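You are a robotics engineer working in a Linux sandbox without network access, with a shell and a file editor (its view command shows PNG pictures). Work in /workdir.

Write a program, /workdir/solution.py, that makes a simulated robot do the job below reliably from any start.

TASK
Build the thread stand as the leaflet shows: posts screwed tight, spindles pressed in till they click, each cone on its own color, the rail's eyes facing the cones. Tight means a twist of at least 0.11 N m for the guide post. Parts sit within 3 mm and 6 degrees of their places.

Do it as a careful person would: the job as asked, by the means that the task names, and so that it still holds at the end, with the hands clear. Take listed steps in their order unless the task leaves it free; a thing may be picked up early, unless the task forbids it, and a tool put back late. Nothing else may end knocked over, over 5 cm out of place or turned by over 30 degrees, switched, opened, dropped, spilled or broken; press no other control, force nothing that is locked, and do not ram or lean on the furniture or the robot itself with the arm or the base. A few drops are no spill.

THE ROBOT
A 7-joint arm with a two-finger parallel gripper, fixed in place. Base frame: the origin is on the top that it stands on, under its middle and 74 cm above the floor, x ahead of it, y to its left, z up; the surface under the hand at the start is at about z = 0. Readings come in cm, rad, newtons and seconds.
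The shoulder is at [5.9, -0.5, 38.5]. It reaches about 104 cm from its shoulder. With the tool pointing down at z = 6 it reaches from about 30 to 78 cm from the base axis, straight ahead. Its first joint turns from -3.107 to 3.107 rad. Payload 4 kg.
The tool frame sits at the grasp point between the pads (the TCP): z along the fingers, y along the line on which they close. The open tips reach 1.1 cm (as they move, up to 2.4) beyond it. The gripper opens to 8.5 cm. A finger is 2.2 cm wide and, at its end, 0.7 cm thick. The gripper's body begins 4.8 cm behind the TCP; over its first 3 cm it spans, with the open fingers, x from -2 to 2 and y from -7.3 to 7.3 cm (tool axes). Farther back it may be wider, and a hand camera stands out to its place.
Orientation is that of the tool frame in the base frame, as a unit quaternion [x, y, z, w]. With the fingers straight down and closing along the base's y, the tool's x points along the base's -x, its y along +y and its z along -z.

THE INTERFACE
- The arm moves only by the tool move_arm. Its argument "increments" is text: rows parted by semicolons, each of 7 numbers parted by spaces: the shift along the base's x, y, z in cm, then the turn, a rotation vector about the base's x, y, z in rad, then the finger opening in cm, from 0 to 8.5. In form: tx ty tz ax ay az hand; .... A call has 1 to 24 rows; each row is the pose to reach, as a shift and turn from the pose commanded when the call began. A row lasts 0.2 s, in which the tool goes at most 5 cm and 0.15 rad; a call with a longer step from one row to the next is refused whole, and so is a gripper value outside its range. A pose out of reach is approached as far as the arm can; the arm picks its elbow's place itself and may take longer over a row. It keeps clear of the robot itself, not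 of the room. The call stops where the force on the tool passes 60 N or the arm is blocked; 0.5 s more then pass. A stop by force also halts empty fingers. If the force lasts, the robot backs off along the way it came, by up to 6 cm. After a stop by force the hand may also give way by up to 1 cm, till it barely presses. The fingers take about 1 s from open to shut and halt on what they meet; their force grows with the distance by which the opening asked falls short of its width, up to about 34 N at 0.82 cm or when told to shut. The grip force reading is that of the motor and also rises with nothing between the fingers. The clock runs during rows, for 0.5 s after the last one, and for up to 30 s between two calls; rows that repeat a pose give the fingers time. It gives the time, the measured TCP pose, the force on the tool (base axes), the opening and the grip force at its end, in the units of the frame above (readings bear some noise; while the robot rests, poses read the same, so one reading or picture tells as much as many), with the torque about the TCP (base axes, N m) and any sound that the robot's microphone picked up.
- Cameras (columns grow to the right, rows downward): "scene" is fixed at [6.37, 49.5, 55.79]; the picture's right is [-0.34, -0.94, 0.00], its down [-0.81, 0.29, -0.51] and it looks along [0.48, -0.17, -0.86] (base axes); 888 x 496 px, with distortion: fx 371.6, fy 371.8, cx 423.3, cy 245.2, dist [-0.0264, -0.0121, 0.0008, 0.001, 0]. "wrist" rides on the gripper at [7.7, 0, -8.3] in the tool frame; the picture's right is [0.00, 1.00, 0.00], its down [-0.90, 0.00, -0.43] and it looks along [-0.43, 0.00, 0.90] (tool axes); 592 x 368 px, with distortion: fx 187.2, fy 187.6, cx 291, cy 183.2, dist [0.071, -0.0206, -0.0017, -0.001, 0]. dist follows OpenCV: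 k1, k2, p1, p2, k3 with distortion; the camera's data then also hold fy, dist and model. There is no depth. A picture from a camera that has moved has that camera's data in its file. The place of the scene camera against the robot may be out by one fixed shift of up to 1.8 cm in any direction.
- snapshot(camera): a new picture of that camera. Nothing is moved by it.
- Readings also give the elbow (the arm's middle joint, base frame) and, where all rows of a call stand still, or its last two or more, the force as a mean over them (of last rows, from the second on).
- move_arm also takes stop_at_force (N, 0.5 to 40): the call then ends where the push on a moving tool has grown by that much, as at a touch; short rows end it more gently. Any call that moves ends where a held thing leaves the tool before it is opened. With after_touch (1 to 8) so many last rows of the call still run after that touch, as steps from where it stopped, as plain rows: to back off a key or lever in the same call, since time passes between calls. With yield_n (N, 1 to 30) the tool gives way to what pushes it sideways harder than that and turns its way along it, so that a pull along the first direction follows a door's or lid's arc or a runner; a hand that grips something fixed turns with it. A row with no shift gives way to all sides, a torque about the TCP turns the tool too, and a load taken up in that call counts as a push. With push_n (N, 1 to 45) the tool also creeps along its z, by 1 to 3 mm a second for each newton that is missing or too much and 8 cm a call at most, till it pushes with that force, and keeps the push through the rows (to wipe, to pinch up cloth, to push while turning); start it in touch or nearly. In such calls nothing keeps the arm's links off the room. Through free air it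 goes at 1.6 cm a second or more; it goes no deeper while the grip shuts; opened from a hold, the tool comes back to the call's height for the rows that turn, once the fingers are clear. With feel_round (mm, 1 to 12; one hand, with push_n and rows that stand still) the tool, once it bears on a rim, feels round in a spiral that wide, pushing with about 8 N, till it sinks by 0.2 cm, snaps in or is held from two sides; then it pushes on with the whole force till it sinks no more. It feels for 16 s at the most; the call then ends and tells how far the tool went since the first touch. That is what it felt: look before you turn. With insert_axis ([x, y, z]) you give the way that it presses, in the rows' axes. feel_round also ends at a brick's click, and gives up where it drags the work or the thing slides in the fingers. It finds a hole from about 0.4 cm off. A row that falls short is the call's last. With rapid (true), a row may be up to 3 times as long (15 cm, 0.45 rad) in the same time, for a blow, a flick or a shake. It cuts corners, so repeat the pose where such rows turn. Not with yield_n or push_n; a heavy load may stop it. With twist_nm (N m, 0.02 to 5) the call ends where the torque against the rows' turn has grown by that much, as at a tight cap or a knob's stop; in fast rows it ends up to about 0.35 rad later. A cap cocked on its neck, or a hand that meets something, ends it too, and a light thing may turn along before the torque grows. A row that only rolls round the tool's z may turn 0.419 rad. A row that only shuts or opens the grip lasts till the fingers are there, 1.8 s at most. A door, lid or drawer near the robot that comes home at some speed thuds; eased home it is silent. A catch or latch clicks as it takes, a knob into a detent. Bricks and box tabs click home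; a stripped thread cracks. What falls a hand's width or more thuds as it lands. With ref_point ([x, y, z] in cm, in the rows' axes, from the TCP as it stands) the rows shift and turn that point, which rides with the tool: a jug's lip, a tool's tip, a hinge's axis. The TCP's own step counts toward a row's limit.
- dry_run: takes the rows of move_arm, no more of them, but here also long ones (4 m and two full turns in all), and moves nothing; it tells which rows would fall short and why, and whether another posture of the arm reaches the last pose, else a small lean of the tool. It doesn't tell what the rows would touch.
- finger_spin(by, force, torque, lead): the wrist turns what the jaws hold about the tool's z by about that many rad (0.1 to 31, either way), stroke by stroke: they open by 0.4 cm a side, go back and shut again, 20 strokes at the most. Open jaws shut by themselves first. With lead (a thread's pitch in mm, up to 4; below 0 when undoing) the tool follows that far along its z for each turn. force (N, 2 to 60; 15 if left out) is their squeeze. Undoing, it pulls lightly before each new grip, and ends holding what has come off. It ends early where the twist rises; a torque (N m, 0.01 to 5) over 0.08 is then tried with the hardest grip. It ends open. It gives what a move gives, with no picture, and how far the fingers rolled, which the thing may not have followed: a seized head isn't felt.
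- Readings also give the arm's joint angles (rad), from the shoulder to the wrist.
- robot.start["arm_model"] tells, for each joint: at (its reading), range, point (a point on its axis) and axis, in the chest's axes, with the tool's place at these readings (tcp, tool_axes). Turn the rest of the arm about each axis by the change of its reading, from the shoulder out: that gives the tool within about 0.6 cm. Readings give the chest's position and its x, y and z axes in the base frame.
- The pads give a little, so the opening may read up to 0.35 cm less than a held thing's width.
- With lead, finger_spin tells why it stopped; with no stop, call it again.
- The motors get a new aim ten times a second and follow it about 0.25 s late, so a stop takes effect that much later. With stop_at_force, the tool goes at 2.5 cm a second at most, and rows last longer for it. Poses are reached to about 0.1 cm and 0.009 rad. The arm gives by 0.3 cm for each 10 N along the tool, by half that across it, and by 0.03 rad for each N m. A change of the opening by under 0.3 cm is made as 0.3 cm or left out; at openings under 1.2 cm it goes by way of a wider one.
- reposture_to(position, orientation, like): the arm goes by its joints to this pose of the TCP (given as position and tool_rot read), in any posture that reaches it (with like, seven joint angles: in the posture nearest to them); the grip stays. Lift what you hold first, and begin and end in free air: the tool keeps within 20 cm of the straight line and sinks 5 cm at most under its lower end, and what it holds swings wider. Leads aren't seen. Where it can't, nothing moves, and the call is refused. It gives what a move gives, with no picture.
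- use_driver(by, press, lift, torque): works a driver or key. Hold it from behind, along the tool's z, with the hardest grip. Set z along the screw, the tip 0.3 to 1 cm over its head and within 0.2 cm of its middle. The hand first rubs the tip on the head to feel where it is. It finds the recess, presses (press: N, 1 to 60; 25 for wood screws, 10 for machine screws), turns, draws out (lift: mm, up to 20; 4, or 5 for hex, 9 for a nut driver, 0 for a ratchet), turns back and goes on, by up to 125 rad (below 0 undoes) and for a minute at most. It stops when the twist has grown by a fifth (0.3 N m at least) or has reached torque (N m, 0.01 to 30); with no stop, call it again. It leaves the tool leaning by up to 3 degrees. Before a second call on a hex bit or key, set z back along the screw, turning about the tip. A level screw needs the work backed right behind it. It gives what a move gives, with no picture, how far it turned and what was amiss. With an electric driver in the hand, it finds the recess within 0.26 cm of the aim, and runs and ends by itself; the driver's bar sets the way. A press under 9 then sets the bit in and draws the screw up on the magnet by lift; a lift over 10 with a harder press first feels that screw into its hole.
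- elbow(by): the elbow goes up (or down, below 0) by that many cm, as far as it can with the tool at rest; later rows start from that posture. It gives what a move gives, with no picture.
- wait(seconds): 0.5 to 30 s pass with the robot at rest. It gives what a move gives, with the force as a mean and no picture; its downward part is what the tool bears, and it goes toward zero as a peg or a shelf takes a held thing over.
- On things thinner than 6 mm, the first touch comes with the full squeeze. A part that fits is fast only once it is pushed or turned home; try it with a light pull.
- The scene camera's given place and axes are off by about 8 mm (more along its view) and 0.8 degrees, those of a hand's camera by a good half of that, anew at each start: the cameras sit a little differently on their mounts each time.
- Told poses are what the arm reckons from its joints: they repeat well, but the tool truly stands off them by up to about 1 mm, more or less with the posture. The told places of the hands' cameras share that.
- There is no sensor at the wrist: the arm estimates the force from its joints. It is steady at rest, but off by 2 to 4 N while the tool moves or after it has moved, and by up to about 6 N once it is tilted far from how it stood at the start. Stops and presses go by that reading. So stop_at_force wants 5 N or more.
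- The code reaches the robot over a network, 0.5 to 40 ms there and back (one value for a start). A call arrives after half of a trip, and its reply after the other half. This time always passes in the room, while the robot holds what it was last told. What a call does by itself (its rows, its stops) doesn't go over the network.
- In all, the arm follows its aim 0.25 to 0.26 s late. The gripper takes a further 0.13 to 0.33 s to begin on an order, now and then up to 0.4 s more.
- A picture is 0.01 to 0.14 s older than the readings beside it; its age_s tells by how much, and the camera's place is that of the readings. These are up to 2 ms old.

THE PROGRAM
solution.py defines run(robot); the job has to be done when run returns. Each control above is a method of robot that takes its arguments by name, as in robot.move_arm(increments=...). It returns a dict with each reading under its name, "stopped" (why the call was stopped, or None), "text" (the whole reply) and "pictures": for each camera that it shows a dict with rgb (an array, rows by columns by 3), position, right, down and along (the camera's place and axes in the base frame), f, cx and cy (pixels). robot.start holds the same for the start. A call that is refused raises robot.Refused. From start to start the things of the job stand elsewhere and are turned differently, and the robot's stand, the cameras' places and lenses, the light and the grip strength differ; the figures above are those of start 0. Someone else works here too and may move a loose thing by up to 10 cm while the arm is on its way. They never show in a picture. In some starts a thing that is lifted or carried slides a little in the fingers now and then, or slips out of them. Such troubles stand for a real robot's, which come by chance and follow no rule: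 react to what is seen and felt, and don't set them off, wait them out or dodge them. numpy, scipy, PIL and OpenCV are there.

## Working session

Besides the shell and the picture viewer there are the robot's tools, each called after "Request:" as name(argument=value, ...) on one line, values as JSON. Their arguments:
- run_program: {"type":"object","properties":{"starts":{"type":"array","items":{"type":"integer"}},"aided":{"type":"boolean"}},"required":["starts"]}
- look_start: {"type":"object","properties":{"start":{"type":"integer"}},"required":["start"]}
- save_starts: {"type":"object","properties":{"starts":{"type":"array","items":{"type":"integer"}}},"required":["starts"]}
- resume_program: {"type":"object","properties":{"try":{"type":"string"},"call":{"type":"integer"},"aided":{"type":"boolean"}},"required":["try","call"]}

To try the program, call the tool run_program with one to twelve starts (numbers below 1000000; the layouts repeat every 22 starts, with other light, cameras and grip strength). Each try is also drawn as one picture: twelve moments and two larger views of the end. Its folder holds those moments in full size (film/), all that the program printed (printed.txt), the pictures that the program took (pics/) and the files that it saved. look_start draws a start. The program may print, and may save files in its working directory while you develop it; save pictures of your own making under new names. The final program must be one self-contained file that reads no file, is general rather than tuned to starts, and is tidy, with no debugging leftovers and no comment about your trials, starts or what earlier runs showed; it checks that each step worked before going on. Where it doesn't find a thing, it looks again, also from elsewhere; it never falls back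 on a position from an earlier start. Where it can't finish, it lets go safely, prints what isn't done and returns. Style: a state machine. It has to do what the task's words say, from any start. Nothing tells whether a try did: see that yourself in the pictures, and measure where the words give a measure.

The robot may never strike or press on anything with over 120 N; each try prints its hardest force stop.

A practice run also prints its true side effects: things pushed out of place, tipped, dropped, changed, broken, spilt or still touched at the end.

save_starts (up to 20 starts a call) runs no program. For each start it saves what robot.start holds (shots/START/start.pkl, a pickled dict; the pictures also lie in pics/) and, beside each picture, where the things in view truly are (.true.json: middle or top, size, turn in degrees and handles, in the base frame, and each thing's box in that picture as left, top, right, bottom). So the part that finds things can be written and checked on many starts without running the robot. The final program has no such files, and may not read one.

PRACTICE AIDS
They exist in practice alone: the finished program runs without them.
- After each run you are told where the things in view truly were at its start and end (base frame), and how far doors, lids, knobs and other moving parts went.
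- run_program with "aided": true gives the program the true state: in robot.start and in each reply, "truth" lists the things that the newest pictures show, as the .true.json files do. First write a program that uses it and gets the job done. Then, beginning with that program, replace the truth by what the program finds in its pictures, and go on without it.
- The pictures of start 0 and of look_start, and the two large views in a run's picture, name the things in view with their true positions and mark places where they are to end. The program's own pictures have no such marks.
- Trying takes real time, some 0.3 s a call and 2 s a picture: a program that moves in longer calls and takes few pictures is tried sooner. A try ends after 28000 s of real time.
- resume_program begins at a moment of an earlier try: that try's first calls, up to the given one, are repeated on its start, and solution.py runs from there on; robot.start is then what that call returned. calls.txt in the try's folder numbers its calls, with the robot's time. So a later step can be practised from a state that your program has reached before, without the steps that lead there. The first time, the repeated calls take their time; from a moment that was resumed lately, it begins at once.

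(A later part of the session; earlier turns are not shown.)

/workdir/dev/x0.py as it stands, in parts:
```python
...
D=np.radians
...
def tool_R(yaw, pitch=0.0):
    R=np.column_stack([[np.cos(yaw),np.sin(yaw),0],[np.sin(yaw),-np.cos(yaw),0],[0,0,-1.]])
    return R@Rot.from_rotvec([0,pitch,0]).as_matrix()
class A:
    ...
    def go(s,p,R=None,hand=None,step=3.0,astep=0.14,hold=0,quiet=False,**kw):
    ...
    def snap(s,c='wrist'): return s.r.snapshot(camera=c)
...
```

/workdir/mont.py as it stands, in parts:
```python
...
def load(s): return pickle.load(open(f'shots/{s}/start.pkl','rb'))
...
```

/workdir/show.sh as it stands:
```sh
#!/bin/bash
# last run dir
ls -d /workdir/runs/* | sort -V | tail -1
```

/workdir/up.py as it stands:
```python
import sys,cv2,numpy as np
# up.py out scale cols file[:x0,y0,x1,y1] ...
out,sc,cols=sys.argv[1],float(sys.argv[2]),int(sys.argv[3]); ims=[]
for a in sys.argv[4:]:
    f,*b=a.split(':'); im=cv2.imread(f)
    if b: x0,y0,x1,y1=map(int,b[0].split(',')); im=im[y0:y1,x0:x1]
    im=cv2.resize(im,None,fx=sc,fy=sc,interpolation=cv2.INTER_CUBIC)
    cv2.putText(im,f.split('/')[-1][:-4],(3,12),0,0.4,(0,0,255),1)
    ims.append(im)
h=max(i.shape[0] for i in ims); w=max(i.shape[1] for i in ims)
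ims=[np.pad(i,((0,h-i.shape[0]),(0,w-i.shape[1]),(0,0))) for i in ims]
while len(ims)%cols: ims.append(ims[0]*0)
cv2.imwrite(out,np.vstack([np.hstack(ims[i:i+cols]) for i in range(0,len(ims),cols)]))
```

Request:
resume_program(try="runs/011_start5", call=43, aided=true)

```text
start 5: the program ran to its end; ended at 349 s after 51 calls; force stops 0; side effects: none; picture: runs/013_start5/film.png
truly, at the start (base frame, cm): thread stand base middle [40.4, 43.0, 3.2], turned 135.0 degrees; quilting cone middle [21.9, 84.9, 6.0], turned -129.0 degrees; quilting cone middle [19.2, 48.0, 6.0], turned 109.0 degrees; quilting cone middle [36.1, 72.3, 6.0], turned -151.0 degrees; thread guide rail middle [51.8, 54.2, 2.0], turned 135.0 degrees; round pincushion middle [44.6, 70.8, 3.4], turned 144.0 degrees; cone spindle middle [65.4, 32.6, 5.6], turned -45.0 degrees; cone spindle middle [60.1, 27.3, 5.6], turned -45.0 degrees; cone spindle middle [54.7, 22.0, 5.6], turned -45.0 degrees; guide post middle [67.5, 22.0, 9.3], turned -45.0 degrees; guide post middle [61.0, 15.6, 9.3], turned -45.0 degrees; thread stand leaflet middle [14.4, 28.8, 13.3], turned 129.0 degrees
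truly, at the end (base frame, cm): thread stand base middle [40.3, 43.0, 3.2], turned 135.0 degrees; quilting cone middle [21.9, 84.9, 6.0], turned -129.0 degrees; quilting cone middle [19.2, 48.0, 6.0], turned 109.0 degrees; quilting cone middle [35.0, 72.6, 6.0], turned -160.0 degrees; thread guide rail middle [40.4, 38.3, 19.9], turned 134.0 degrees; round pincushion middle [27.2, 60.2, 3.4], turned 145.0 degrees; cone spindle middle [65.4, 32.6, 5.6], turned -45.0 degrees; cone spindle middle [60.1, 27.3, 5.6], turned -45.0 degrees; cone spindle middle [54.7, 22.1, 5.6], turned -47.0 degrees; guide post middle [32.2, 44.7, 11.9], turned -44.0 degrees; guide post middle [46.7, 30.2, 11.9], turned -140.0 degrees; thread stand project board middle [43.6, 46.2, 1.4], turned 135.0 degrees; thread stand leaflet middle [14.4, 28.8, 13.3], turned 129.0 degrees
.0  
still 298.6 [44.47, 70.72, 4.03] F [0.0, -1.7, -0.5] w 4.35 35.2  
go err [-0.03  0.03 -0.02] [0. 0. 0.] 302.8 [26.97, 60.03, 6.48] F [-0.4, -1.4, -1.1] w 4.35 34.8  
rel [0, 0, -2.5] 305.7 [26.98, 60.06, 4.01] F [-0.9, -2.6, 1.9] w 4.35 35.0  
still 306.8 [26.97, 59.98, 3.95] F [-0.2, -1.3, -1.0] w 6.52 0.0  
rel [0, 0, 6] 307.9 [26.96, 59.96, 9.95] F [0.8, -1.8, -0.9] w 6.52 0.0  
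go err [-0.07  0.03 -0.02] [-0.011 -0.    -0.003] 310.0 [26.93, 60.03, 9.48] F [1.6, 0.2, 0.7] w 6.52 0.1  
    [([27.1, 60.2, 3.4], 144.0, 0)]
go err [ 0.02 -0.02 -0.01] [ 0.004 -0.     0.003] 311.8 [27.02, 59.98, 4.49] F [0.8, -0.3, 0.1] w 6.52 0.0  
still 313.8 [26.99, 60.01, 4.45] F [0.7, -1.4, 0.0] w 4.33 34.8  
    [([27.1, 60.2, 3.4], 144.0, 0)]
rel [0, 0, 6] 315.1 [27.02, 60.03, 10.52] F [-1.0, -1.8, -0.6] w 2.44 0.9 stopped in row 3: the held thing left the tool; the commande 
go err [-0.063 -0.028  0.04 ] [ 0.004 -0.005 -0.006] 317.1 [32.77, 53.62, 9.04] F [0.0, -1.6, -0.1] w 0.0 22.2  
rel [0, 0, -2.4] 320.8 [32.78, 53.63, 6.58] F [1.0, -0.7, 1.9] w 0.0 22.0  
    [([27.2, 60.2, 3.4], 145.0, 0)]
still 323.2 [32.77, 53.54, 6.52] F [-0.7, -1.8, -0.2] w 6.01 0.0  
    [([27.2, 60.2, 3.4], 145.0, 0)]
rel [0, 0, 20] 325.4 [32.76, 53.54, 26.58] F [0.4, -1.2, -0.5] w 6.01 0.1  
go err [0.025 0.009 0.   ] [0.    0.    0.006] 332.5 [48.83, 55.8, 3.85] F [-0.6, -2.0, -0.1] w 4.0 0.1  
still 333.9 [48.83, 55.8, 3.85] F [-0.6, -2.0, 0.1] w 2.39 35.7  
    [([51.8, 54.3, 2.0], 135.0, 0)]
go err [-0.085 -0.071 -0.11 ] [-0.002  0.001  0.   ] 336.0 [48.72, 55.72, 24.74] F [1.0, -1.0, -1.4] w 2.39 36.0  
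    [([51.7, 54.2, 22.9], 135.0, 0)]
go err [0.029 0.023 0.04 ] [-0.002  0.005 -0.001] 338.9 [37.36, 39.88, 22.99] F [-0.8, -0.1, -0.2] w 2.39 35.5  
    [([40.3, 38.3, 21.1], 134.0, 0)]
rel [0, 0, -2.4] 341.7 [37.4, 39.88, 21.94] F [-0.7, -1.6, 1.4] w 2.39 36.0 stopped in row 11: the force on the tool changed by as much  
    [([40.4, 38.3, 19.9], 134.0, 4)]
rel [0, 0, -1.0] 343.7 [37.4, 39.89, 21.97] F [-1.3, -1.6, 1.0] w 2.39 35.5 stopped in row 7: the force on the tool changed by as much a 
    [([40.4, 38.3, 19.9], 134.0, 4)]
rel [0, 0, -1.0] 345.6 [37.41, 39.87, 21.96] F [-1.0, -2.4, 0.6] w 2.39 36.2 stopped in row 7: the force on the tool changed by as much a 
    [([40.4, 38.3, 19.9], 134.0, 4)]
still 346.8 [37.39, 39.89, 21.94] F [-0.8, -1.3, -0.9] w 4.0 0.1  
rel [0, 0, 6] 348.6 [37.3, 39.91, 27.79] F [-0.4, -2.2, -0.4] w 4.0 0.0  
    [([40.4, 38.3, 19.9], 134.0, 4)]
```

```bash
cd /workdir; R=$(./show.sh); head -3 $R/printed.txt | cut -c1-200; F=($(ls $R/pics/*wrist.png | tail -n 16)); python3 up.py v/a.png 1 6 $(for i in 1 2 3 4 5 7 8 9 10 11 12 13; do echo ${F[$i]}:160,0,420,340; done)
```

```text
    [([32.4, 44.8, 11.9], -44.0, 0), ([46.7, 30.3, 11.9], -141.0, 0)]
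go err [-0.11 -0.11 -0.46] [-0.01   0.007 -0.001] 296.6 [44.49, 70.74, 4.04] F [0.3, -1.7, -0.4] w 6.57 0.0  
still 298.6 [44.47, 70.72, 4.03] F [0.0, -1.7, -0.5] w 4.35 35.2  
```

View /workdir/v/a.png

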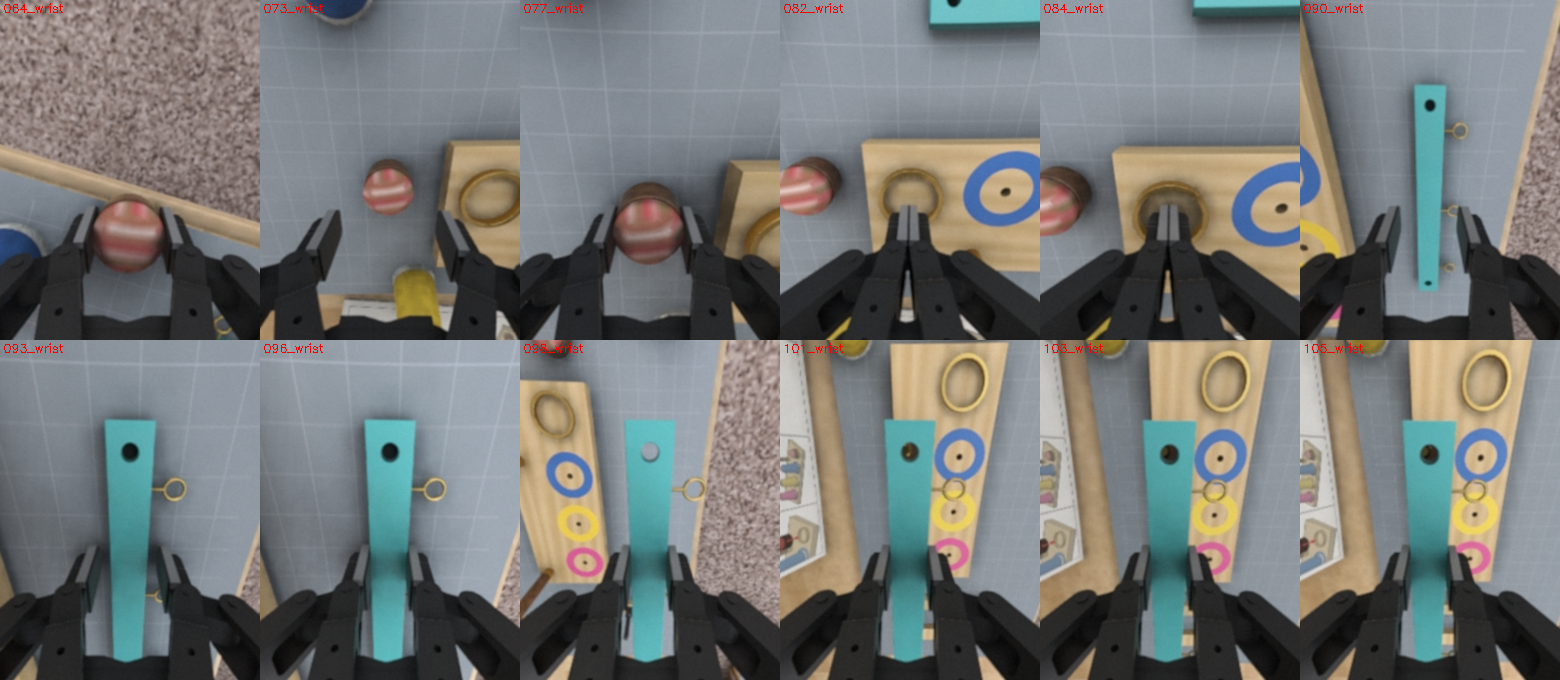

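```bash
cd /workdir; df -h . | tail -1; cat dev/x0.py > solution.py; cat >> solution.py <<'E'
def run(robot):
    a=A(robot); T=robot.start['truth']; out=[]
    base=[t for t in T if 'base' in t['name']][0]; y=D(base['yaw']); u=np.array([np.cos(y),np.sin(y),0]); n=np.array([-u[1],u[0],0])
    c=np.array([*base['centre'][:2],3.9])-3.65*u-2.4*n
    def az(p): return np.arctan2(p[1],p[0]-6)
    st={'psi':np.pi-az(a.p)}
    if a.last['joint angles'][6]<0: st['psi']-=2*np.pi
    def look(tgt,psi,pitch,dist,lean=8):
        R=tool_R(az(tgt)+D(psi),D(pitch)); d=R@[-np.sin(D(lean)),0,np.cos(D(lean))]
        p=tgt-d*dist-R@[7.7,0,-8.3]
        while abs(D(psi)-st['psi'])>2.0:
            st['psi']+=np.sign(D(psi)-st['psi'])*1.5; a.go(a.p,tool_R(az(a.p)+st['psi']),quiet=True)
        st['psi']=D(psi)
        a.go(p,R,quiet=True,hold=1); r=a.snap()
        out.append(dict(pic=r['pictures']['wrist'],last={k:v for k,v in a.last.items() if k!='pictures'},truth=r['truth']))
        if np.linalg.norm(a.p-p)>.3: print('short',p,a.p)
    a.go([a.p[0],a.p[1],max(a.p[2],33)],quiet=True)
    t=np.array([-.707,.707,0]); m=np.array([*base['centre'][:2],1.3])+[3,3,0]
    look(m-24*t,0,15,39,15); look(m,0,15,39,15); look(m+24*t,0,15,39,15); look(m+34*t+[-4,-4,0],0,25,37,15)
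    look(c,100,0,24,14); look(c,100,-20,20); look(c,0,0,20);look(c,0,25,20); look(c,-100,0,20); look(c,-100,20,22)
    look(m-26*t+[-3,-3,0],-90,0,35,10);  look(m-26*t+[-3,-3,0],0,0,35,10)
    pickle.dump(dict(views=out,start=robot.start),open('data.pkl','wb'))
E
```

```text
/dev/vda        252G  1.6G   80G   2% /
```

Request:
run_program(starts=[0,1,2,8,12,15,17,18,23,26,31,33], aided=true)

```text
start 0: the program ran to its end; ended at 33 s after 26 calls; force stops 0; side effects: none; picture: runs/014_start0/film.png
truly, at the start (base frame, cm): thread stand base middle [35.4, 42.1, 3.2], turned -37.0 degrees; quilting cone middle [33.7, 74.4, 6.0], turned -74.0 degrees; quilting cone middle [13.0, 56.8, 6.0], turned 27.0 degrees; quilting cone middle [7.6, 66.3, 6.0], turned 170.0 degrees; thread guide rail middle [57.1, 48.8, 2.0], turned -81.0 degrees; round pincushion middle [13.6, 75.7, 3.4], turned -57.0 degrees; cone spindle middle [63.4, 36.7, 5.6], turned -44.0 degrees; cone spindle middle [58.2, 31.2, 5.6], turned -44.0 degrees; cone spindle middle [53.1, 25.8, 5.6], turned -44.0 degrees; guide post middle [65.8, 26.1, 9.3], turned -44.0 degrees; guide post middle [59.6, 19.6, 9.3], turned -44.0 degrees; red cloth weight middle [26.5, -14.2, 5.0], turned -45.0 degrees
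truly, at the end (base frame, cm): thread stand base middle [35.4, 42.1, 3.2], turned -37.0 degrees; quilting cone middle [33.7, 74.4, 6.0], turned -74.0 degrees; quilting cone middle [13.0, 56.8, 6.0], turned 27.0 degrees; quilting cone middle [7.6, 66.3, 6.0], turned 170.0 degrees; thread guide rail middle [57.1, 48.8, 2.0], turned -81.0 degrees; round pincushion middle [13.6, 75.7, 3.4], turned -57.0 degrees; cone spindle middle [63.4, 36.7, 5.6], turned -44.0 degrees; cone spindle middle [58.2, 31.2, 5.6], turned -44.0 degrees; cone spindle middle [53.1, 25.8, 5.6], turned -44.0 degrees; guide post middle [65.8, 26.1, 9.3], turned -44.0 degrees; guide post middle [59.6, 19.6, 9.3], turned -44.0 degrees; thread stand project board middle [41.2, 49.6, 1.4], turned 136.0 degrees; thread stand leaflet middle [14.3, 29.1, 13.3], turned 132.0 degrees

start 1: the program ran to its end; ended at 34 s after 26 calls; force stops 0; side effects: none; picture: runs/014_start1/film.png
truly, at the start (base frame, cm): thread stand base middle [37.4, 40.5, 3.2], turned 135.0 degrees; quilting cone middle [1.7, 77.0, 2.2], turned 31.0 degrees; quilting cone middle [9.7, 60.2, 6.0], turned -157.0 degrees; quilting cone middle [32.9, 73.3, 6.0], turned 85.0 degrees; thread guide rail middle [48.7, 51.9, 2.0], turned 135.0 degrees; round pincushion middle [20.2, 80.4, 3.4], turned 100.0 degrees; cone spindle middle [62.5, 30.4, 5.6], turned -45.0 degrees; cone spindle middle [57.3, 25.1, 5.6], turned -45.0 degrees; cone spindle middle [52.0, 19.7, 5.6], turned -45.0 degrees; guide post middle [64.7, 19.8, 9.3], turned -45.0 degrees; guide post middle [58.4, 13.4, 9.3], turned -45.0 degrees
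truly, at the end (base frame, cm): thread stand base middle [37.4, 40.5, 3.2], turned 135.0 degrees; quilting cone middle [1.7, 77.0, 2.2], turned 31.0 degrees; quilting cone middle [9.7, 60.2, 6.0], turned -157.0 degrees; quilting cone middle [32.9, 73.3, 6.0], turned 85.0 degrees; thread guide rail middle [48.7, 51.9, 2.0], turned 135.0 degrees; round pincushion middle [20.2, 80.4, 3.4], turned 100.0 degrees; cone spindle middle [62.5, 30.4, 5.6], turned -45.0 degrees; cone spindle middle [57.3, 25.1, 5.6], turned -45.0 degrees; cone spindle middle [52.0, 19.7, 5.6], turned -45.0 degrees; guide post middle [64.7, 19.8, 9.3], turned -45.0 degrees; guide post middle [58.4, 13.4, 9.3], turned -45.0 degrees; thread stand project board middle [40.6, 43.7, 1.4], turned 135.0 degrees

start 2: the program ran to its end; ended at 34 s after 26 calls; force stops 0; side effects: none; picture: runs/014_start2/film.png
truly, at the start (base frame, cm): thread stand base middle [48.3, 36.3, 3.2], turned 134.0 degrees; quilting cone middle [30.8, 57.1, 6.0], turned 16.0 degrees; quilting cone middle [49.6, 66.6, 6.0], turned -63.0 degrees; quilting cone middle [40.2, 64.9, 6.0], turned 132.0 degrees; thread guide rail middle [64.2, 39.9, 2.0], turned 115.0 degrees; round pincushion middle [24.1, 79.1, 2.2], turned -130.0 degrees; cone spindle middle [73.3, 25.8, 5.6], turned -46.0 degrees; cone spindle middle [68.0, 20.6, 5.6], turned -46.0 degrees; cone spindle middle [62.6, 15.3, 5.6], turned -46.0 degrees; guide post middle [75.3, 15.2, 9.3], turned -46.0 degrees; guide post middle [68.9, 8.9, 9.3], turned -46.0 degrees; thread stand leaflet middle [26.3, 19.5, 13.3], turned 133.0 degrees; thread stand project board middle [51.5, 39.5, 1.4], turned 134.0 degrees
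truly, at the end (base frame, cm): thread stand base middle [48.3, 36.3, 3.2], turned 134.0 degrees; quilting cone middle [30.8, 57.1, 6.0], turned 16.0 degrees; quilting cone middle [49.6, 66.6, 6.0], turned -63.0 degrees; quilting cone middle [40.2, 64.9, 6.0], turned 132.0 degrees; thread guide rail middle [64.2, 39.9, 2.0], turned 115.0 degrees; round pincushion middle [24.1, 79.1, 2.2], turned -130.0 degrees; cone spindle middle [73.3, 25.8, 5.6], turned -46.0 degrees; cone spindle middle [68.0, 20.6, 5.6], turned -46.0 degrees; cone spindle middle [62.6, 15.3, 5.6], turned -46.0 degrees; guide post middle [75.3, 15.2, 9.3], turned -46.0 degrees; guide post middle [68.9, 8.9, 9.3], turned -46.0 degrees; thread stand project board middle [51.5, 39.5, 1.4], turned 134.0 degrees; thread stand leaflet middle [26.3, 19.5, 13.3], turned 133.0 degrees

start 8: the program ran to its end; ended at 33 s after 26 calls; force stops 0; side effects: none; picture: runs/014_start8/film.png
truly, at the start (base frame, cm): thread stand base middle [32.8, 45.2, 3.2], turned 136.0 degrees; quilting cone middle [8.4, 71.8, 6.0], turned -8.0 degrees; quilting cone middle [13.4, 49.3, 6.0], turned -127.0 degrees; quilting cone middle [27.9, 79.4, 6.0], turned 175.0 degrees; thread guide rail middle [42.9, 58.3, 2.0], turned 156.0 degrees; round pincushion middle [32.0, 70.7, 3.4], turned 116.0 degrees; cone spindle middle [58.0, 35.2, 5.6], turned -44.0 degrees; cone spindle middle [52.7, 29.9, 5.6], turned -44.0 degrees; cone spindle middle [47.5, 24.5, 5.6], turned -44.0 degrees; guide post middle [60.2, 24.6, 9.3], turned -44.0 degrees; guide post middle [53.9, 18.2, 9.3], turned -44.0 degrees; thread stand leaflet middle [17.2, 19.0, 13.3], turned 130.0 degrees
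truly, at the end (base frame, cm): thread stand base middle [32.8, 45.2, 3.2], turned 136.0 degrees; quilting cone middle [8.4, 71.8, 6.0], turned -8.0 degrees; quilting cone middle [13.4, 49.3, 6.0], turned -127.0 degrees; quilting cone middle [27.9, 79.4, 6.0], turned 175.0 degrees; thread guide rail middle [42.9, 58.3, 2.0], turned 156.0 degrees; round pincushion middle [32.0, 70.7, 3.4], turned 116.0 degrees; cone spindle middle [58.0, 35.2, 5.6], turned -44.0 degrees; cone spindle middle [52.7, 29.9, 5.6], turned -44.0 degrees; cone spindle middle [47.5, 24.5, 5.6], turned -44.0 degrees; guide post middle [60.2, 24.6, 9.3], turned -44.0 degrees; guide post middle [53.9, 18.2, 9.3], turned -44.0 degrees; thread stand project board middle [35.9, 48.4, 1.4], turned 136.0 degrees; thread stand leaflet middle [17.2, 19.0, 13.3], turned 130.0 degrees

start 12: the program ran to its end; ended at 33 s after 26 calls; force stops 0; side effects: none; picture: runs/014_start12/film.png
truly, at the start (base frame, cm): thread stand base middle [33.2, 44.6, 3.2], turned 134.0 degrees; quilting cone middle [29.7, 70.1, 6.0], turned -140.0 degrees; quilting cone middle [27.6, 79.1, 6.0], turned -166.0 degrees; quilting cone middle [22.4, 65.3, 6.0], turned -87.0 degrees; thread guide rail middle [39.0, 56.8, 2.0], turned -55.0 degrees; round pincushion middle [9.2, 52.8, 3.4], turned -41.0 degrees; cone spindle middle [58.1, 34.0, 5.6], turned -46.0 degrees; cone spindle middle [52.8, 28.8, 5.6], turned -46.0 degrees; cone spindle middle [47.4, 23.6, 5.6], turned -46.0 degrees; guide post middle [60.1, 23.4, 9.3], turned -46.0 degrees; guide post middle [53.7, 17.1, 9.3], turned -46.0 degrees; dress form middle [47.4, -40.3, 42.4], turned to -0.0 degrees (shut 0.0, open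 360.0)
truly, at the end (base frame, cm): thread stand base middle [33.2, 44.6, 3.2], turned 134.0 degrees; quilting cone middle [29.7, 70.1, 6.0], turned -140.0 degrees; quilting cone middle [27.6, 79.1, 6.0], turned -166.0 degrees; quilting cone middle [22.4, 65.3, 6.0], turned -87.0 degrees; thread guide rail middle [39.0, 56.8, 2.0], turned -55.0 degrees; round pincushion middle [9.2, 52.8, 3.4], turned -41.0 degrees; cone spindle middle [58.1, 34.0, 5.6], turned -46.0 degrees; cone spindle middle [52.8, 28.8, 5.6], turned -46.0 degrees; cone spindle middle [47.4, 23.6, 5.6], turned -46.0 degrees; guide post middle [60.1, 23.4, 9.3], turned -46.0 degrees; guide post middle [53.7, 17.1, 9.3], turned -46.0 degrees; thread stand project board middle [36.4, 47.7, 1.4], turned 134.0 degrees; thread stand leaflet middle [17.9, 20.8, 13.3], turned 132.0 degrees
truly, parts that move: dress form turns from 0 (shut) to 360 (open) degrees: -0 at the start, -0 to -0 on the way, -0 at the end

start 15: the program ran to its end; ended at 33 s after 26 calls; force stops 0; side effects: none; picture: runs/014_start15/film.png
truly, at the start (base frame, cm): thread stand base middle [46.1, 40.0, 3.2], turned 122.0 degrees; quilting cone middle [30.5, 66.2, 6.0], turned -156.0 degrees; quilting cone middle [19.6, 48.0, 6.0], turned -173.0 degrees; quilting cone middle [34.0, 80.7, 6.0], turned -126.0 degrees; thread guide rail middle [49.5, 61.6, 2.0], turned -46.0 degrees; round pincushion middle [13.3, 63.6, 3.4], turned -163.0 degrees; cone spindle middle [67.5, 30.8, 5.6], turned -45.0 degrees; cone spindle middle [62.2, 25.5, 5.6], turned -45.0 degrees; cone spindle middle [56.9, 20.2, 5.6], turned -45.0 degrees; guide post middle [69.6, 20.2, 9.3], turned -45.0 degrees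; guide post middle [63.3, 13.8, 9.3], turned -45.0 degrees; red cloth weight middle [30.0, -17.7, 5.0], turned -45.0 degrees; folded baby t-shirt middle [27.7, -20.0, 3.0], turned -44.0 degrees; thread stand leaflet middle [16.8, 26.9, 13.3], turned 134.0 degrees
truly, at the end (base frame, cm): thread stand base middle [46.1, 40.0, 3.2], turned 122.0 degrees; quilting cone middle [30.5, 66.2, 6.0], turned -156.0 degrees; quilting cone middle [19.6, 48.0, 6.0], turned -173.0 degrees; quilting cone middle [34.0, 80.7, 6.0], turned -126.0 degrees; thread guide rail middle [49.5, 61.6, 2.0], turned -46.0 degrees; round pincushion middle [13.3, 63.6, 3.4], turned -163.0 degrees; cone spindle middle [67.5, 30.8, 5.6], turned -45.0 degrees; cone spindle middle [62.2, 25.5, 5.6], turned -45.0 degrees; cone spindle middle [56.9, 20.2, 5.6], turned -45.0 degrees; guide post middle [69.6, 20.2, 9.3], turned -45.0 degrees; guide post middle [63.3, 13.8, 9.3], turned -45.0 degrees; thread stand project board middle [45.6, 44.2, 1.4], turned 135.0 degrees

start 17: the program ran to its end; ended at 34 s after 26 calls; force stops 0; side effects: none; picture: runs/014_start17/film.png
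truly, at the start (base frame, cm): thread stand base middle [43.3, 37.1, 3.2], turned 148.0 degrees; quilting cone middle [28.9, 74.8, 6.0], turned 70.0 degrees; quilting cone middle [17.1, 53.5, 6.0], turned -26.0 degrees; quilting cone middle [42.3, 69.7, 6.0], turned -125.0 degrees; thread guide rail middle [61.3, 49.3, 2.0], turned 150.0 degrees; round pincushion middle [14.5, 80.6, 2.2], turned -133.0 degrees; cone spindle middle [67.5, 30.8, 5.6], turned -45.0 degrees; cone spindle middle [62.2, 25.5, 5.6], turned -45.0 degrees; cone spindle middle [56.9, 20.2, 5.6], turned -45.0 degrees; guide post middle [69.6, 20.2, 9.3], turned -45.0 degrees; guide post middle [63.3, 13.8, 9.3], turned -45.0 degrees; thread stand project board middle [45.6, 44.2, 1.4], turned 135.0 degrees; thread stand leaflet middle [18.4, 23.3, 13.3], turned 139.0 degrees
truly, at the end (base frame, cm): thread stand base middle [43.3, 37.1, 3.2], turned 148.0 degrees; quilting cone middle [28.9, 74.8, 6.0], turned 70.0 degrees; quilting cone middle [17.1, 53.5, 6.0], turned -26.0 degrees; quilting cone middle [42.3, 69.7, 6.0], turned -125.0 degrees; thread guide rail middle [61.3, 49.3, 2.0], turned 150.0 degrees; round pincushion middle [14.5, 80.6, 2.2], turned -133.0 degrees; cone spindle middle [67.5, 30.8, 5.6], turned -45.0 degrees; cone spindle middle [62.2, 25.5, 5.6], turned -45.0 degrees; cone spindle middle [56.9, 20.2, 5.6], turned -45.0 degrees; guide post middle [69.6, 20.2, 9.3], turned -45.0 degrees; guide post middle [63.3, 13.8, 9.3], turned -45.0 degrees; thread stand project board middle [45.6, 44.2, 1.4], turned 135.0 degrees

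start 18: the program ran to its end; ended at 34 s after 26 calls; force stops 0; side effects: none; picture: runs/014_start18/film.png
truly, at the start (base frame, cm): thread stand base middle [45.9, 38.3, 3.2], turned 136.0 degrees; quilting cone middle [55.4, 57.7, 6.0], turned 137.0 degrees; quilting cone middle [17.4, 58.5, 6.0], turned 115.0 degrees; quilting cone middle [43.1, 68.6, 6.0], turned -152.0 degrees; thread guide rail middle [44.7, 22.3, 2.0], turned -46.0 degrees; round pincushion middle [43.2, 58.0, 3.4], turned -133.0 degrees; cone spindle middle [71.2, 28.5, 5.6], turned -44.0 degrees; cone spindle middle [66.0, 23.1, 5.6], turned -44.0 degrees; cone spindle middle [60.8, 17.7, 5.6], turned -44.0 degrees; guide post middle [73.5, 18.0, 9.3], turned -44.0 degrees; guide post middle [67.2, 11.5, 9.3], turned -44.0 degrees; thread stand leaflet middle [21.3, 24.5, 13.3], turned 136.0 degrees; thread stand project board middle [49.0, 41.6, 1.4], turned 136.0 degrees
truly, at the end (base frame, cm): thread stand base middle [45.9, 38.3, 3.2], turned 136.0 degrees; quilting cone middle [55.4, 57.7, 6.0], turned 137.0 degrees; quilting cone middle [17.4, 58.5, 6.0], turned 115.0 degrees; quilting cone middle [43.1, 68.6, 6.0], turned -152.0 degrees; thread guide rail middle [44.7, 22.3, 2.0], turned -46.0 degrees; round pincushion middle [43.2, 58.0, 3.4], turned -133.0 degrees; cone spindle middle [71.2, 28.5, 5.6], turned -44.0 degrees; cone spindle middle [66.0, 23.1, 5.6], turned -44.0 degrees; cone spindle middle [60.8, 17.7, 5.6], turned -44.0 degrees; guide post middle [73.5, 18.0, 9.3], turned -44.0 degrees; guide post middle [67.2, 11.5, 9.3], turned -44.0 degrees; thread stand project board middle [49.0, 41.6, 1.4], turned 136.0 degrees

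start 23: the program ran to its end; ended at 33 s after 26 calls; force stops 0; side effects: none; picture: runs/014_start23/film.png
truly, at the start (base frame, cm): thread stand base middle [37.4, 40.6, 3.2], turned 135.0 degrees; quilting cone middle [1.7, 77.0, 2.2], turned 31.0 degrees; quilting cone middle [9.7, 60.2, 6.0], turned -157.0 degrees; quilting cone middle [32.9, 73.3, 6.0], turned 85.0 degrees; thread guide rail middle [48.6, 51.9, 2.0], turned 135.0 degrees; round pincushion middle [20.1, 80.4, 3.4], turned 100.0 degrees; cone spindle middle [62.5, 30.4, 5.6], turned -45.0 degrees; cone spindle middle [57.2, 25.1, 5.6], turned -45.0 degrees; cone spindle middle [52.0, 19.8, 5.6], turned -45.0 degrees; guide post middle [64.7, 19.8, 9.3], turned -45.0 degrees; guide post middle [58.4, 13.4, 9.3], turned -45.0 degrees
truly, at the end (base frame, cm): thread stand base middle [37.4, 40.6, 3.2], turned 135.0 degrees; quilting cone middle [1.7, 77.0, 2.2], turned 31.0 degrees; quilting cone middle [9.7, 60.2, 6.0], turned -157.0 degrees; quilting cone middle [32.9, 73.3, 6.0], turned 85.0 degrees; thread guide rail middle [48.6, 51.9, 2.0], turned 135.0 degrees; round pincushion middle [20.1, 80.4, 3.4], turned 100.0 degrees; cone spindle middle [62.5, 30.4, 5.6], turned -45.0 degrees; cone spindle middle [57.2, 25.1, 5.6], turned -45.0 degrees; cone spindle middle [52.0, 19.8, 5.6], turned -45.0 degrees; guide post middle [64.7, 19.8, 9.3], turned -45.0 degrees; guide post middle [58.4, 13.4, 9.3], turned -45.0 degrees; thread stand project board middle [40.5, 43.8, 1.4], turned 135.0 degrees

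start 26: the program ran to its end; ended at 33 s after 25 calls; force stops 0; side effects: none; picture: runs/014_start26/film.png
truly, at the start (base frame, cm): thread stand base middle [31.8, 44.6, 3.2], turned 135.0 degrees; quilting cone middle [18.4, 77.3, 6.0], turned -115.0 degrees; quilting cone middle [3.8, 66.9, 6.0], turned 141.0 degrees; quilting cone middle [28.3, 63.2, 6.0], turned 134.0 degrees; thread guide rail middle [43.1, 55.9, 2.0], turned 135.0 degrees; round pincushion middle [13.3, 45.8, 3.4], turned -131.0 degrees; cone spindle middle [56.9, 34.3, 5.6], turned -45.0 degrees; cone spindle middle [51.6, 29.0, 5.6], turned -45.0 degrees; cone spindle middle [46.3, 23.7, 5.6], turned -45.0 degrees; guide post middle [59.0, 23.7, 9.3], turned -45.0 degrees; guide post middle [52.7, 17.3, 9.3], turned -45.0 degrees; thread stand leaflet middle [13.6, 19.6, 13.3], turned 135.0 degrees; thread stand project board middle [35.0, 47.7, 1.4], turned 135.0 degrees
truly, at the end (base frame, cm): thread stand base middle [31.8, 44.6, 3.2], turned 135.0 degrees; quilting cone middle [18.4, 77.3, 6.0], turned -115.0 degrees; quilting cone middle [3.8, 66.9, 6.0], turned 141.0 degrees; quilting cone middle [28.3, 63.2, 6.0], turned 134.0 degrees; thread guide rail middle [43.1, 55.9, 2.0], turned 135.0 degrees; round pincushion middle [13.3, 45.8, 3.4], turned -131.0 degrees; cone spindle middle [56.9, 34.3, 5.6], turned -45.0 degrees; cone spindle middle [51.6, 29.0, 5.6], turned -45.0 degrees; cone spindle middle [46.3, 23.7, 5.6], turned -45.0 degrees; guide post middle [59.0, 23.7, 9.3], turned -45.0 degrees; guide post middle [52.7, 17.3, 9.3], turned -45.0 degrees; thread stand project board middle [35.0, 47.7, 1.4], turned 135.0 degrees;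 thread stand leaflet middle [13.6, 19.6, 13.3], turned 135.0 degrees

start 31: the program ran to its end; ended at 34 s after 26 calls; force stops 0; side effects: none; picture: runs/014_start31/film.png
truly, at the start (base frame, cm): thread stand base middle [37.1, 46.3, 3.2], turned 135.0 degrees; quilting cone middle [17.0, 50.7, 6.0], turned 132.0 degrees; quilting cone middle [9.8, 62.0, 6.0], turned 4.0 degrees; quilting cone middle [33.8, 76.1, 6.0], turned -71.0 degrees; thread guide rail middle [47.9, 61.9, 2.0], turned -40.0 degrees; round pincushion middle [21.4, 62.2, 3.4], turned -144.0 degrees; cone spindle middle [62.2, 36.0, 5.6], turned -45.0 degrees; cone spindle middle [56.9, 30.7, 5.6], turned -45.0 degrees; cone spindle middle [51.6, 25.4, 5.6], turned -45.0 degrees; guide post middle [64.3, 25.4, 9.3], turned -45.0 degrees; guide post middle [57.9, 19.0, 9.3], turned -45.0 degrees; thread stand project board middle [40.3, 49.5, 1.4], turned 135.0 degrees; thread stand leaflet middle [16.4, 26.8, 13.3], turned 135.0 degrees
truly, at the end (base frame, cm): thread stand base middle [37.1, 46.3, 3.2], turned 135.0 degrees; quilting cone middle [17.0, 50.7, 6.0], turned 132.0 degrees; quilting cone middle [9.8, 62.0, 6.0], turned 4.0 degrees; quilting cone middle [33.8, 76.1, 6.0], turned -71.0 degrees; thread guide rail middle [47.9, 61.9, 2.0], turned -40.0 degrees; round pincushion middle [21.4, 62.2, 3.4], turned -144.0 degrees; cone spindle middle [62.2, 36.0, 5.6], turned -45.0 degrees; cone spindle middle [56.9, 30.7, 5.6], turned -45.0 degrees; cone spindle middle [51.6, 25.4, 5.6], turned -45.0 degrees; guide post middle [64.3, 25.4, 9.3], turned -45.0 degrees; guide post middle [57.9, 19.0, 9.3], turned -45.0 degrees; thread stand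 project board middle [40.3, 49.5, 1.4], turned 135.0 degrees; thread stand leaflet middle [16.4, 26.8, 13.3], turned 135.0 degrees

start 33: the program ran to its end; ended at 34 s after 26 calls; force stops 0; side effects: none; picture: runs/014_start33/film.png
truly, at the start (base frame, cm): thread stand base middle [47.3, 31.6, 3.2], turned 122.0 degrees; quilting cone middle [27.3, 70.5, 6.0], turned 61.0 degrees; quilting cone middle [23.4, 45.1, 6.0], turned -7.0 degrees; quilting cone middle [12.2, 73.9, 2.2], turned 37.0 degrees; thread guide rail middle [55.6, 45.1, 2.0], turned 135.0 degrees; round pincushion middle [36.4, 73.0, 3.4], turned 73.0 degrees; cone spindle middle [69.6, 23.7, 5.6], turned -45.0 degrees; cone spindle middle [64.3, 18.3, 5.6], turned -45.0 degrees; cone spindle middle [59.0, 13.0, 5.6], turned -45.0 degrees; guide post middle [71.8, 13.1, 9.3], turned -45.0 degrees; guide post middle [65.4, 6.7, 9.3], turned -45.0 degrees; thread stand leaflet middle [26.5, 14.0, 13.3], turned 135.0 degrees; thread stand project board middle [47.6, 37.0, 1.4], turned 135.0 degrees
truly, at the end (base frame, cm): thread stand base middle [47.3, 31.6, 3.2], turned 122.0 degrees; quilting cone middle [27.3, 70.5, 6.0], turned 61.0 degrees; quilting cone middle [23.4, 45.1, 6.0], turned -7.0 degrees; quilting cone middle [12.2, 73.9, 2.2], turned 37.0 degrees; thread guide rail middle [55.6, 45.1, 2.0], turned 135.0 degrees; round pincushion middle [36.4, 73.0, 3.4], turned 73.0 degrees; cone spindle middle [69.6, 23.7, 5.6], turned -45.0 degrees; cone spindle middle [64.3, 18.3, 5.6], turned -45.0 degrees; cone spindle middle [59.0, 13.0, 5.6], turned -45.0 degrees; guide post middle [71.8, 13.1, 9.3], turned -45.0 degrees; guide post middle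 [65.4, 6.7, 9.3], turned -45.0 degrees; thread stand project board middle [47.6, 37.0, 1.4], turned 135.0 degrees; thread stand leaflet middle [26.5, 14.0, 13.3], turned 135.0 degrees
```

```bash
cd /workdir
cat > dev/d0.py <<'E'
import pickle,glob,numpy as np,cv2
DS={int(f.split('start')[1].split('/')[0]):pickle.load(open(f,'rb')) for f in glob.glob('/workdir/runs/014_start*/data.pkl')}
E
cd dev; python3 - <<'E'
from d0 import *
rows=[]
for s in (23,31,0):
    rows.append(np.hstack([cv2.resize(DS[s]['views'][i]['pic']['rgb'],None,fx=.65,fy=.65,interpolation=cv2.INTER_AREA) for i in (0,1,3,6)]))
cv2.imwrite('../v/a.png',np.vstack(rows)[:,:,::-1])
E
```

```text
(no output)
```

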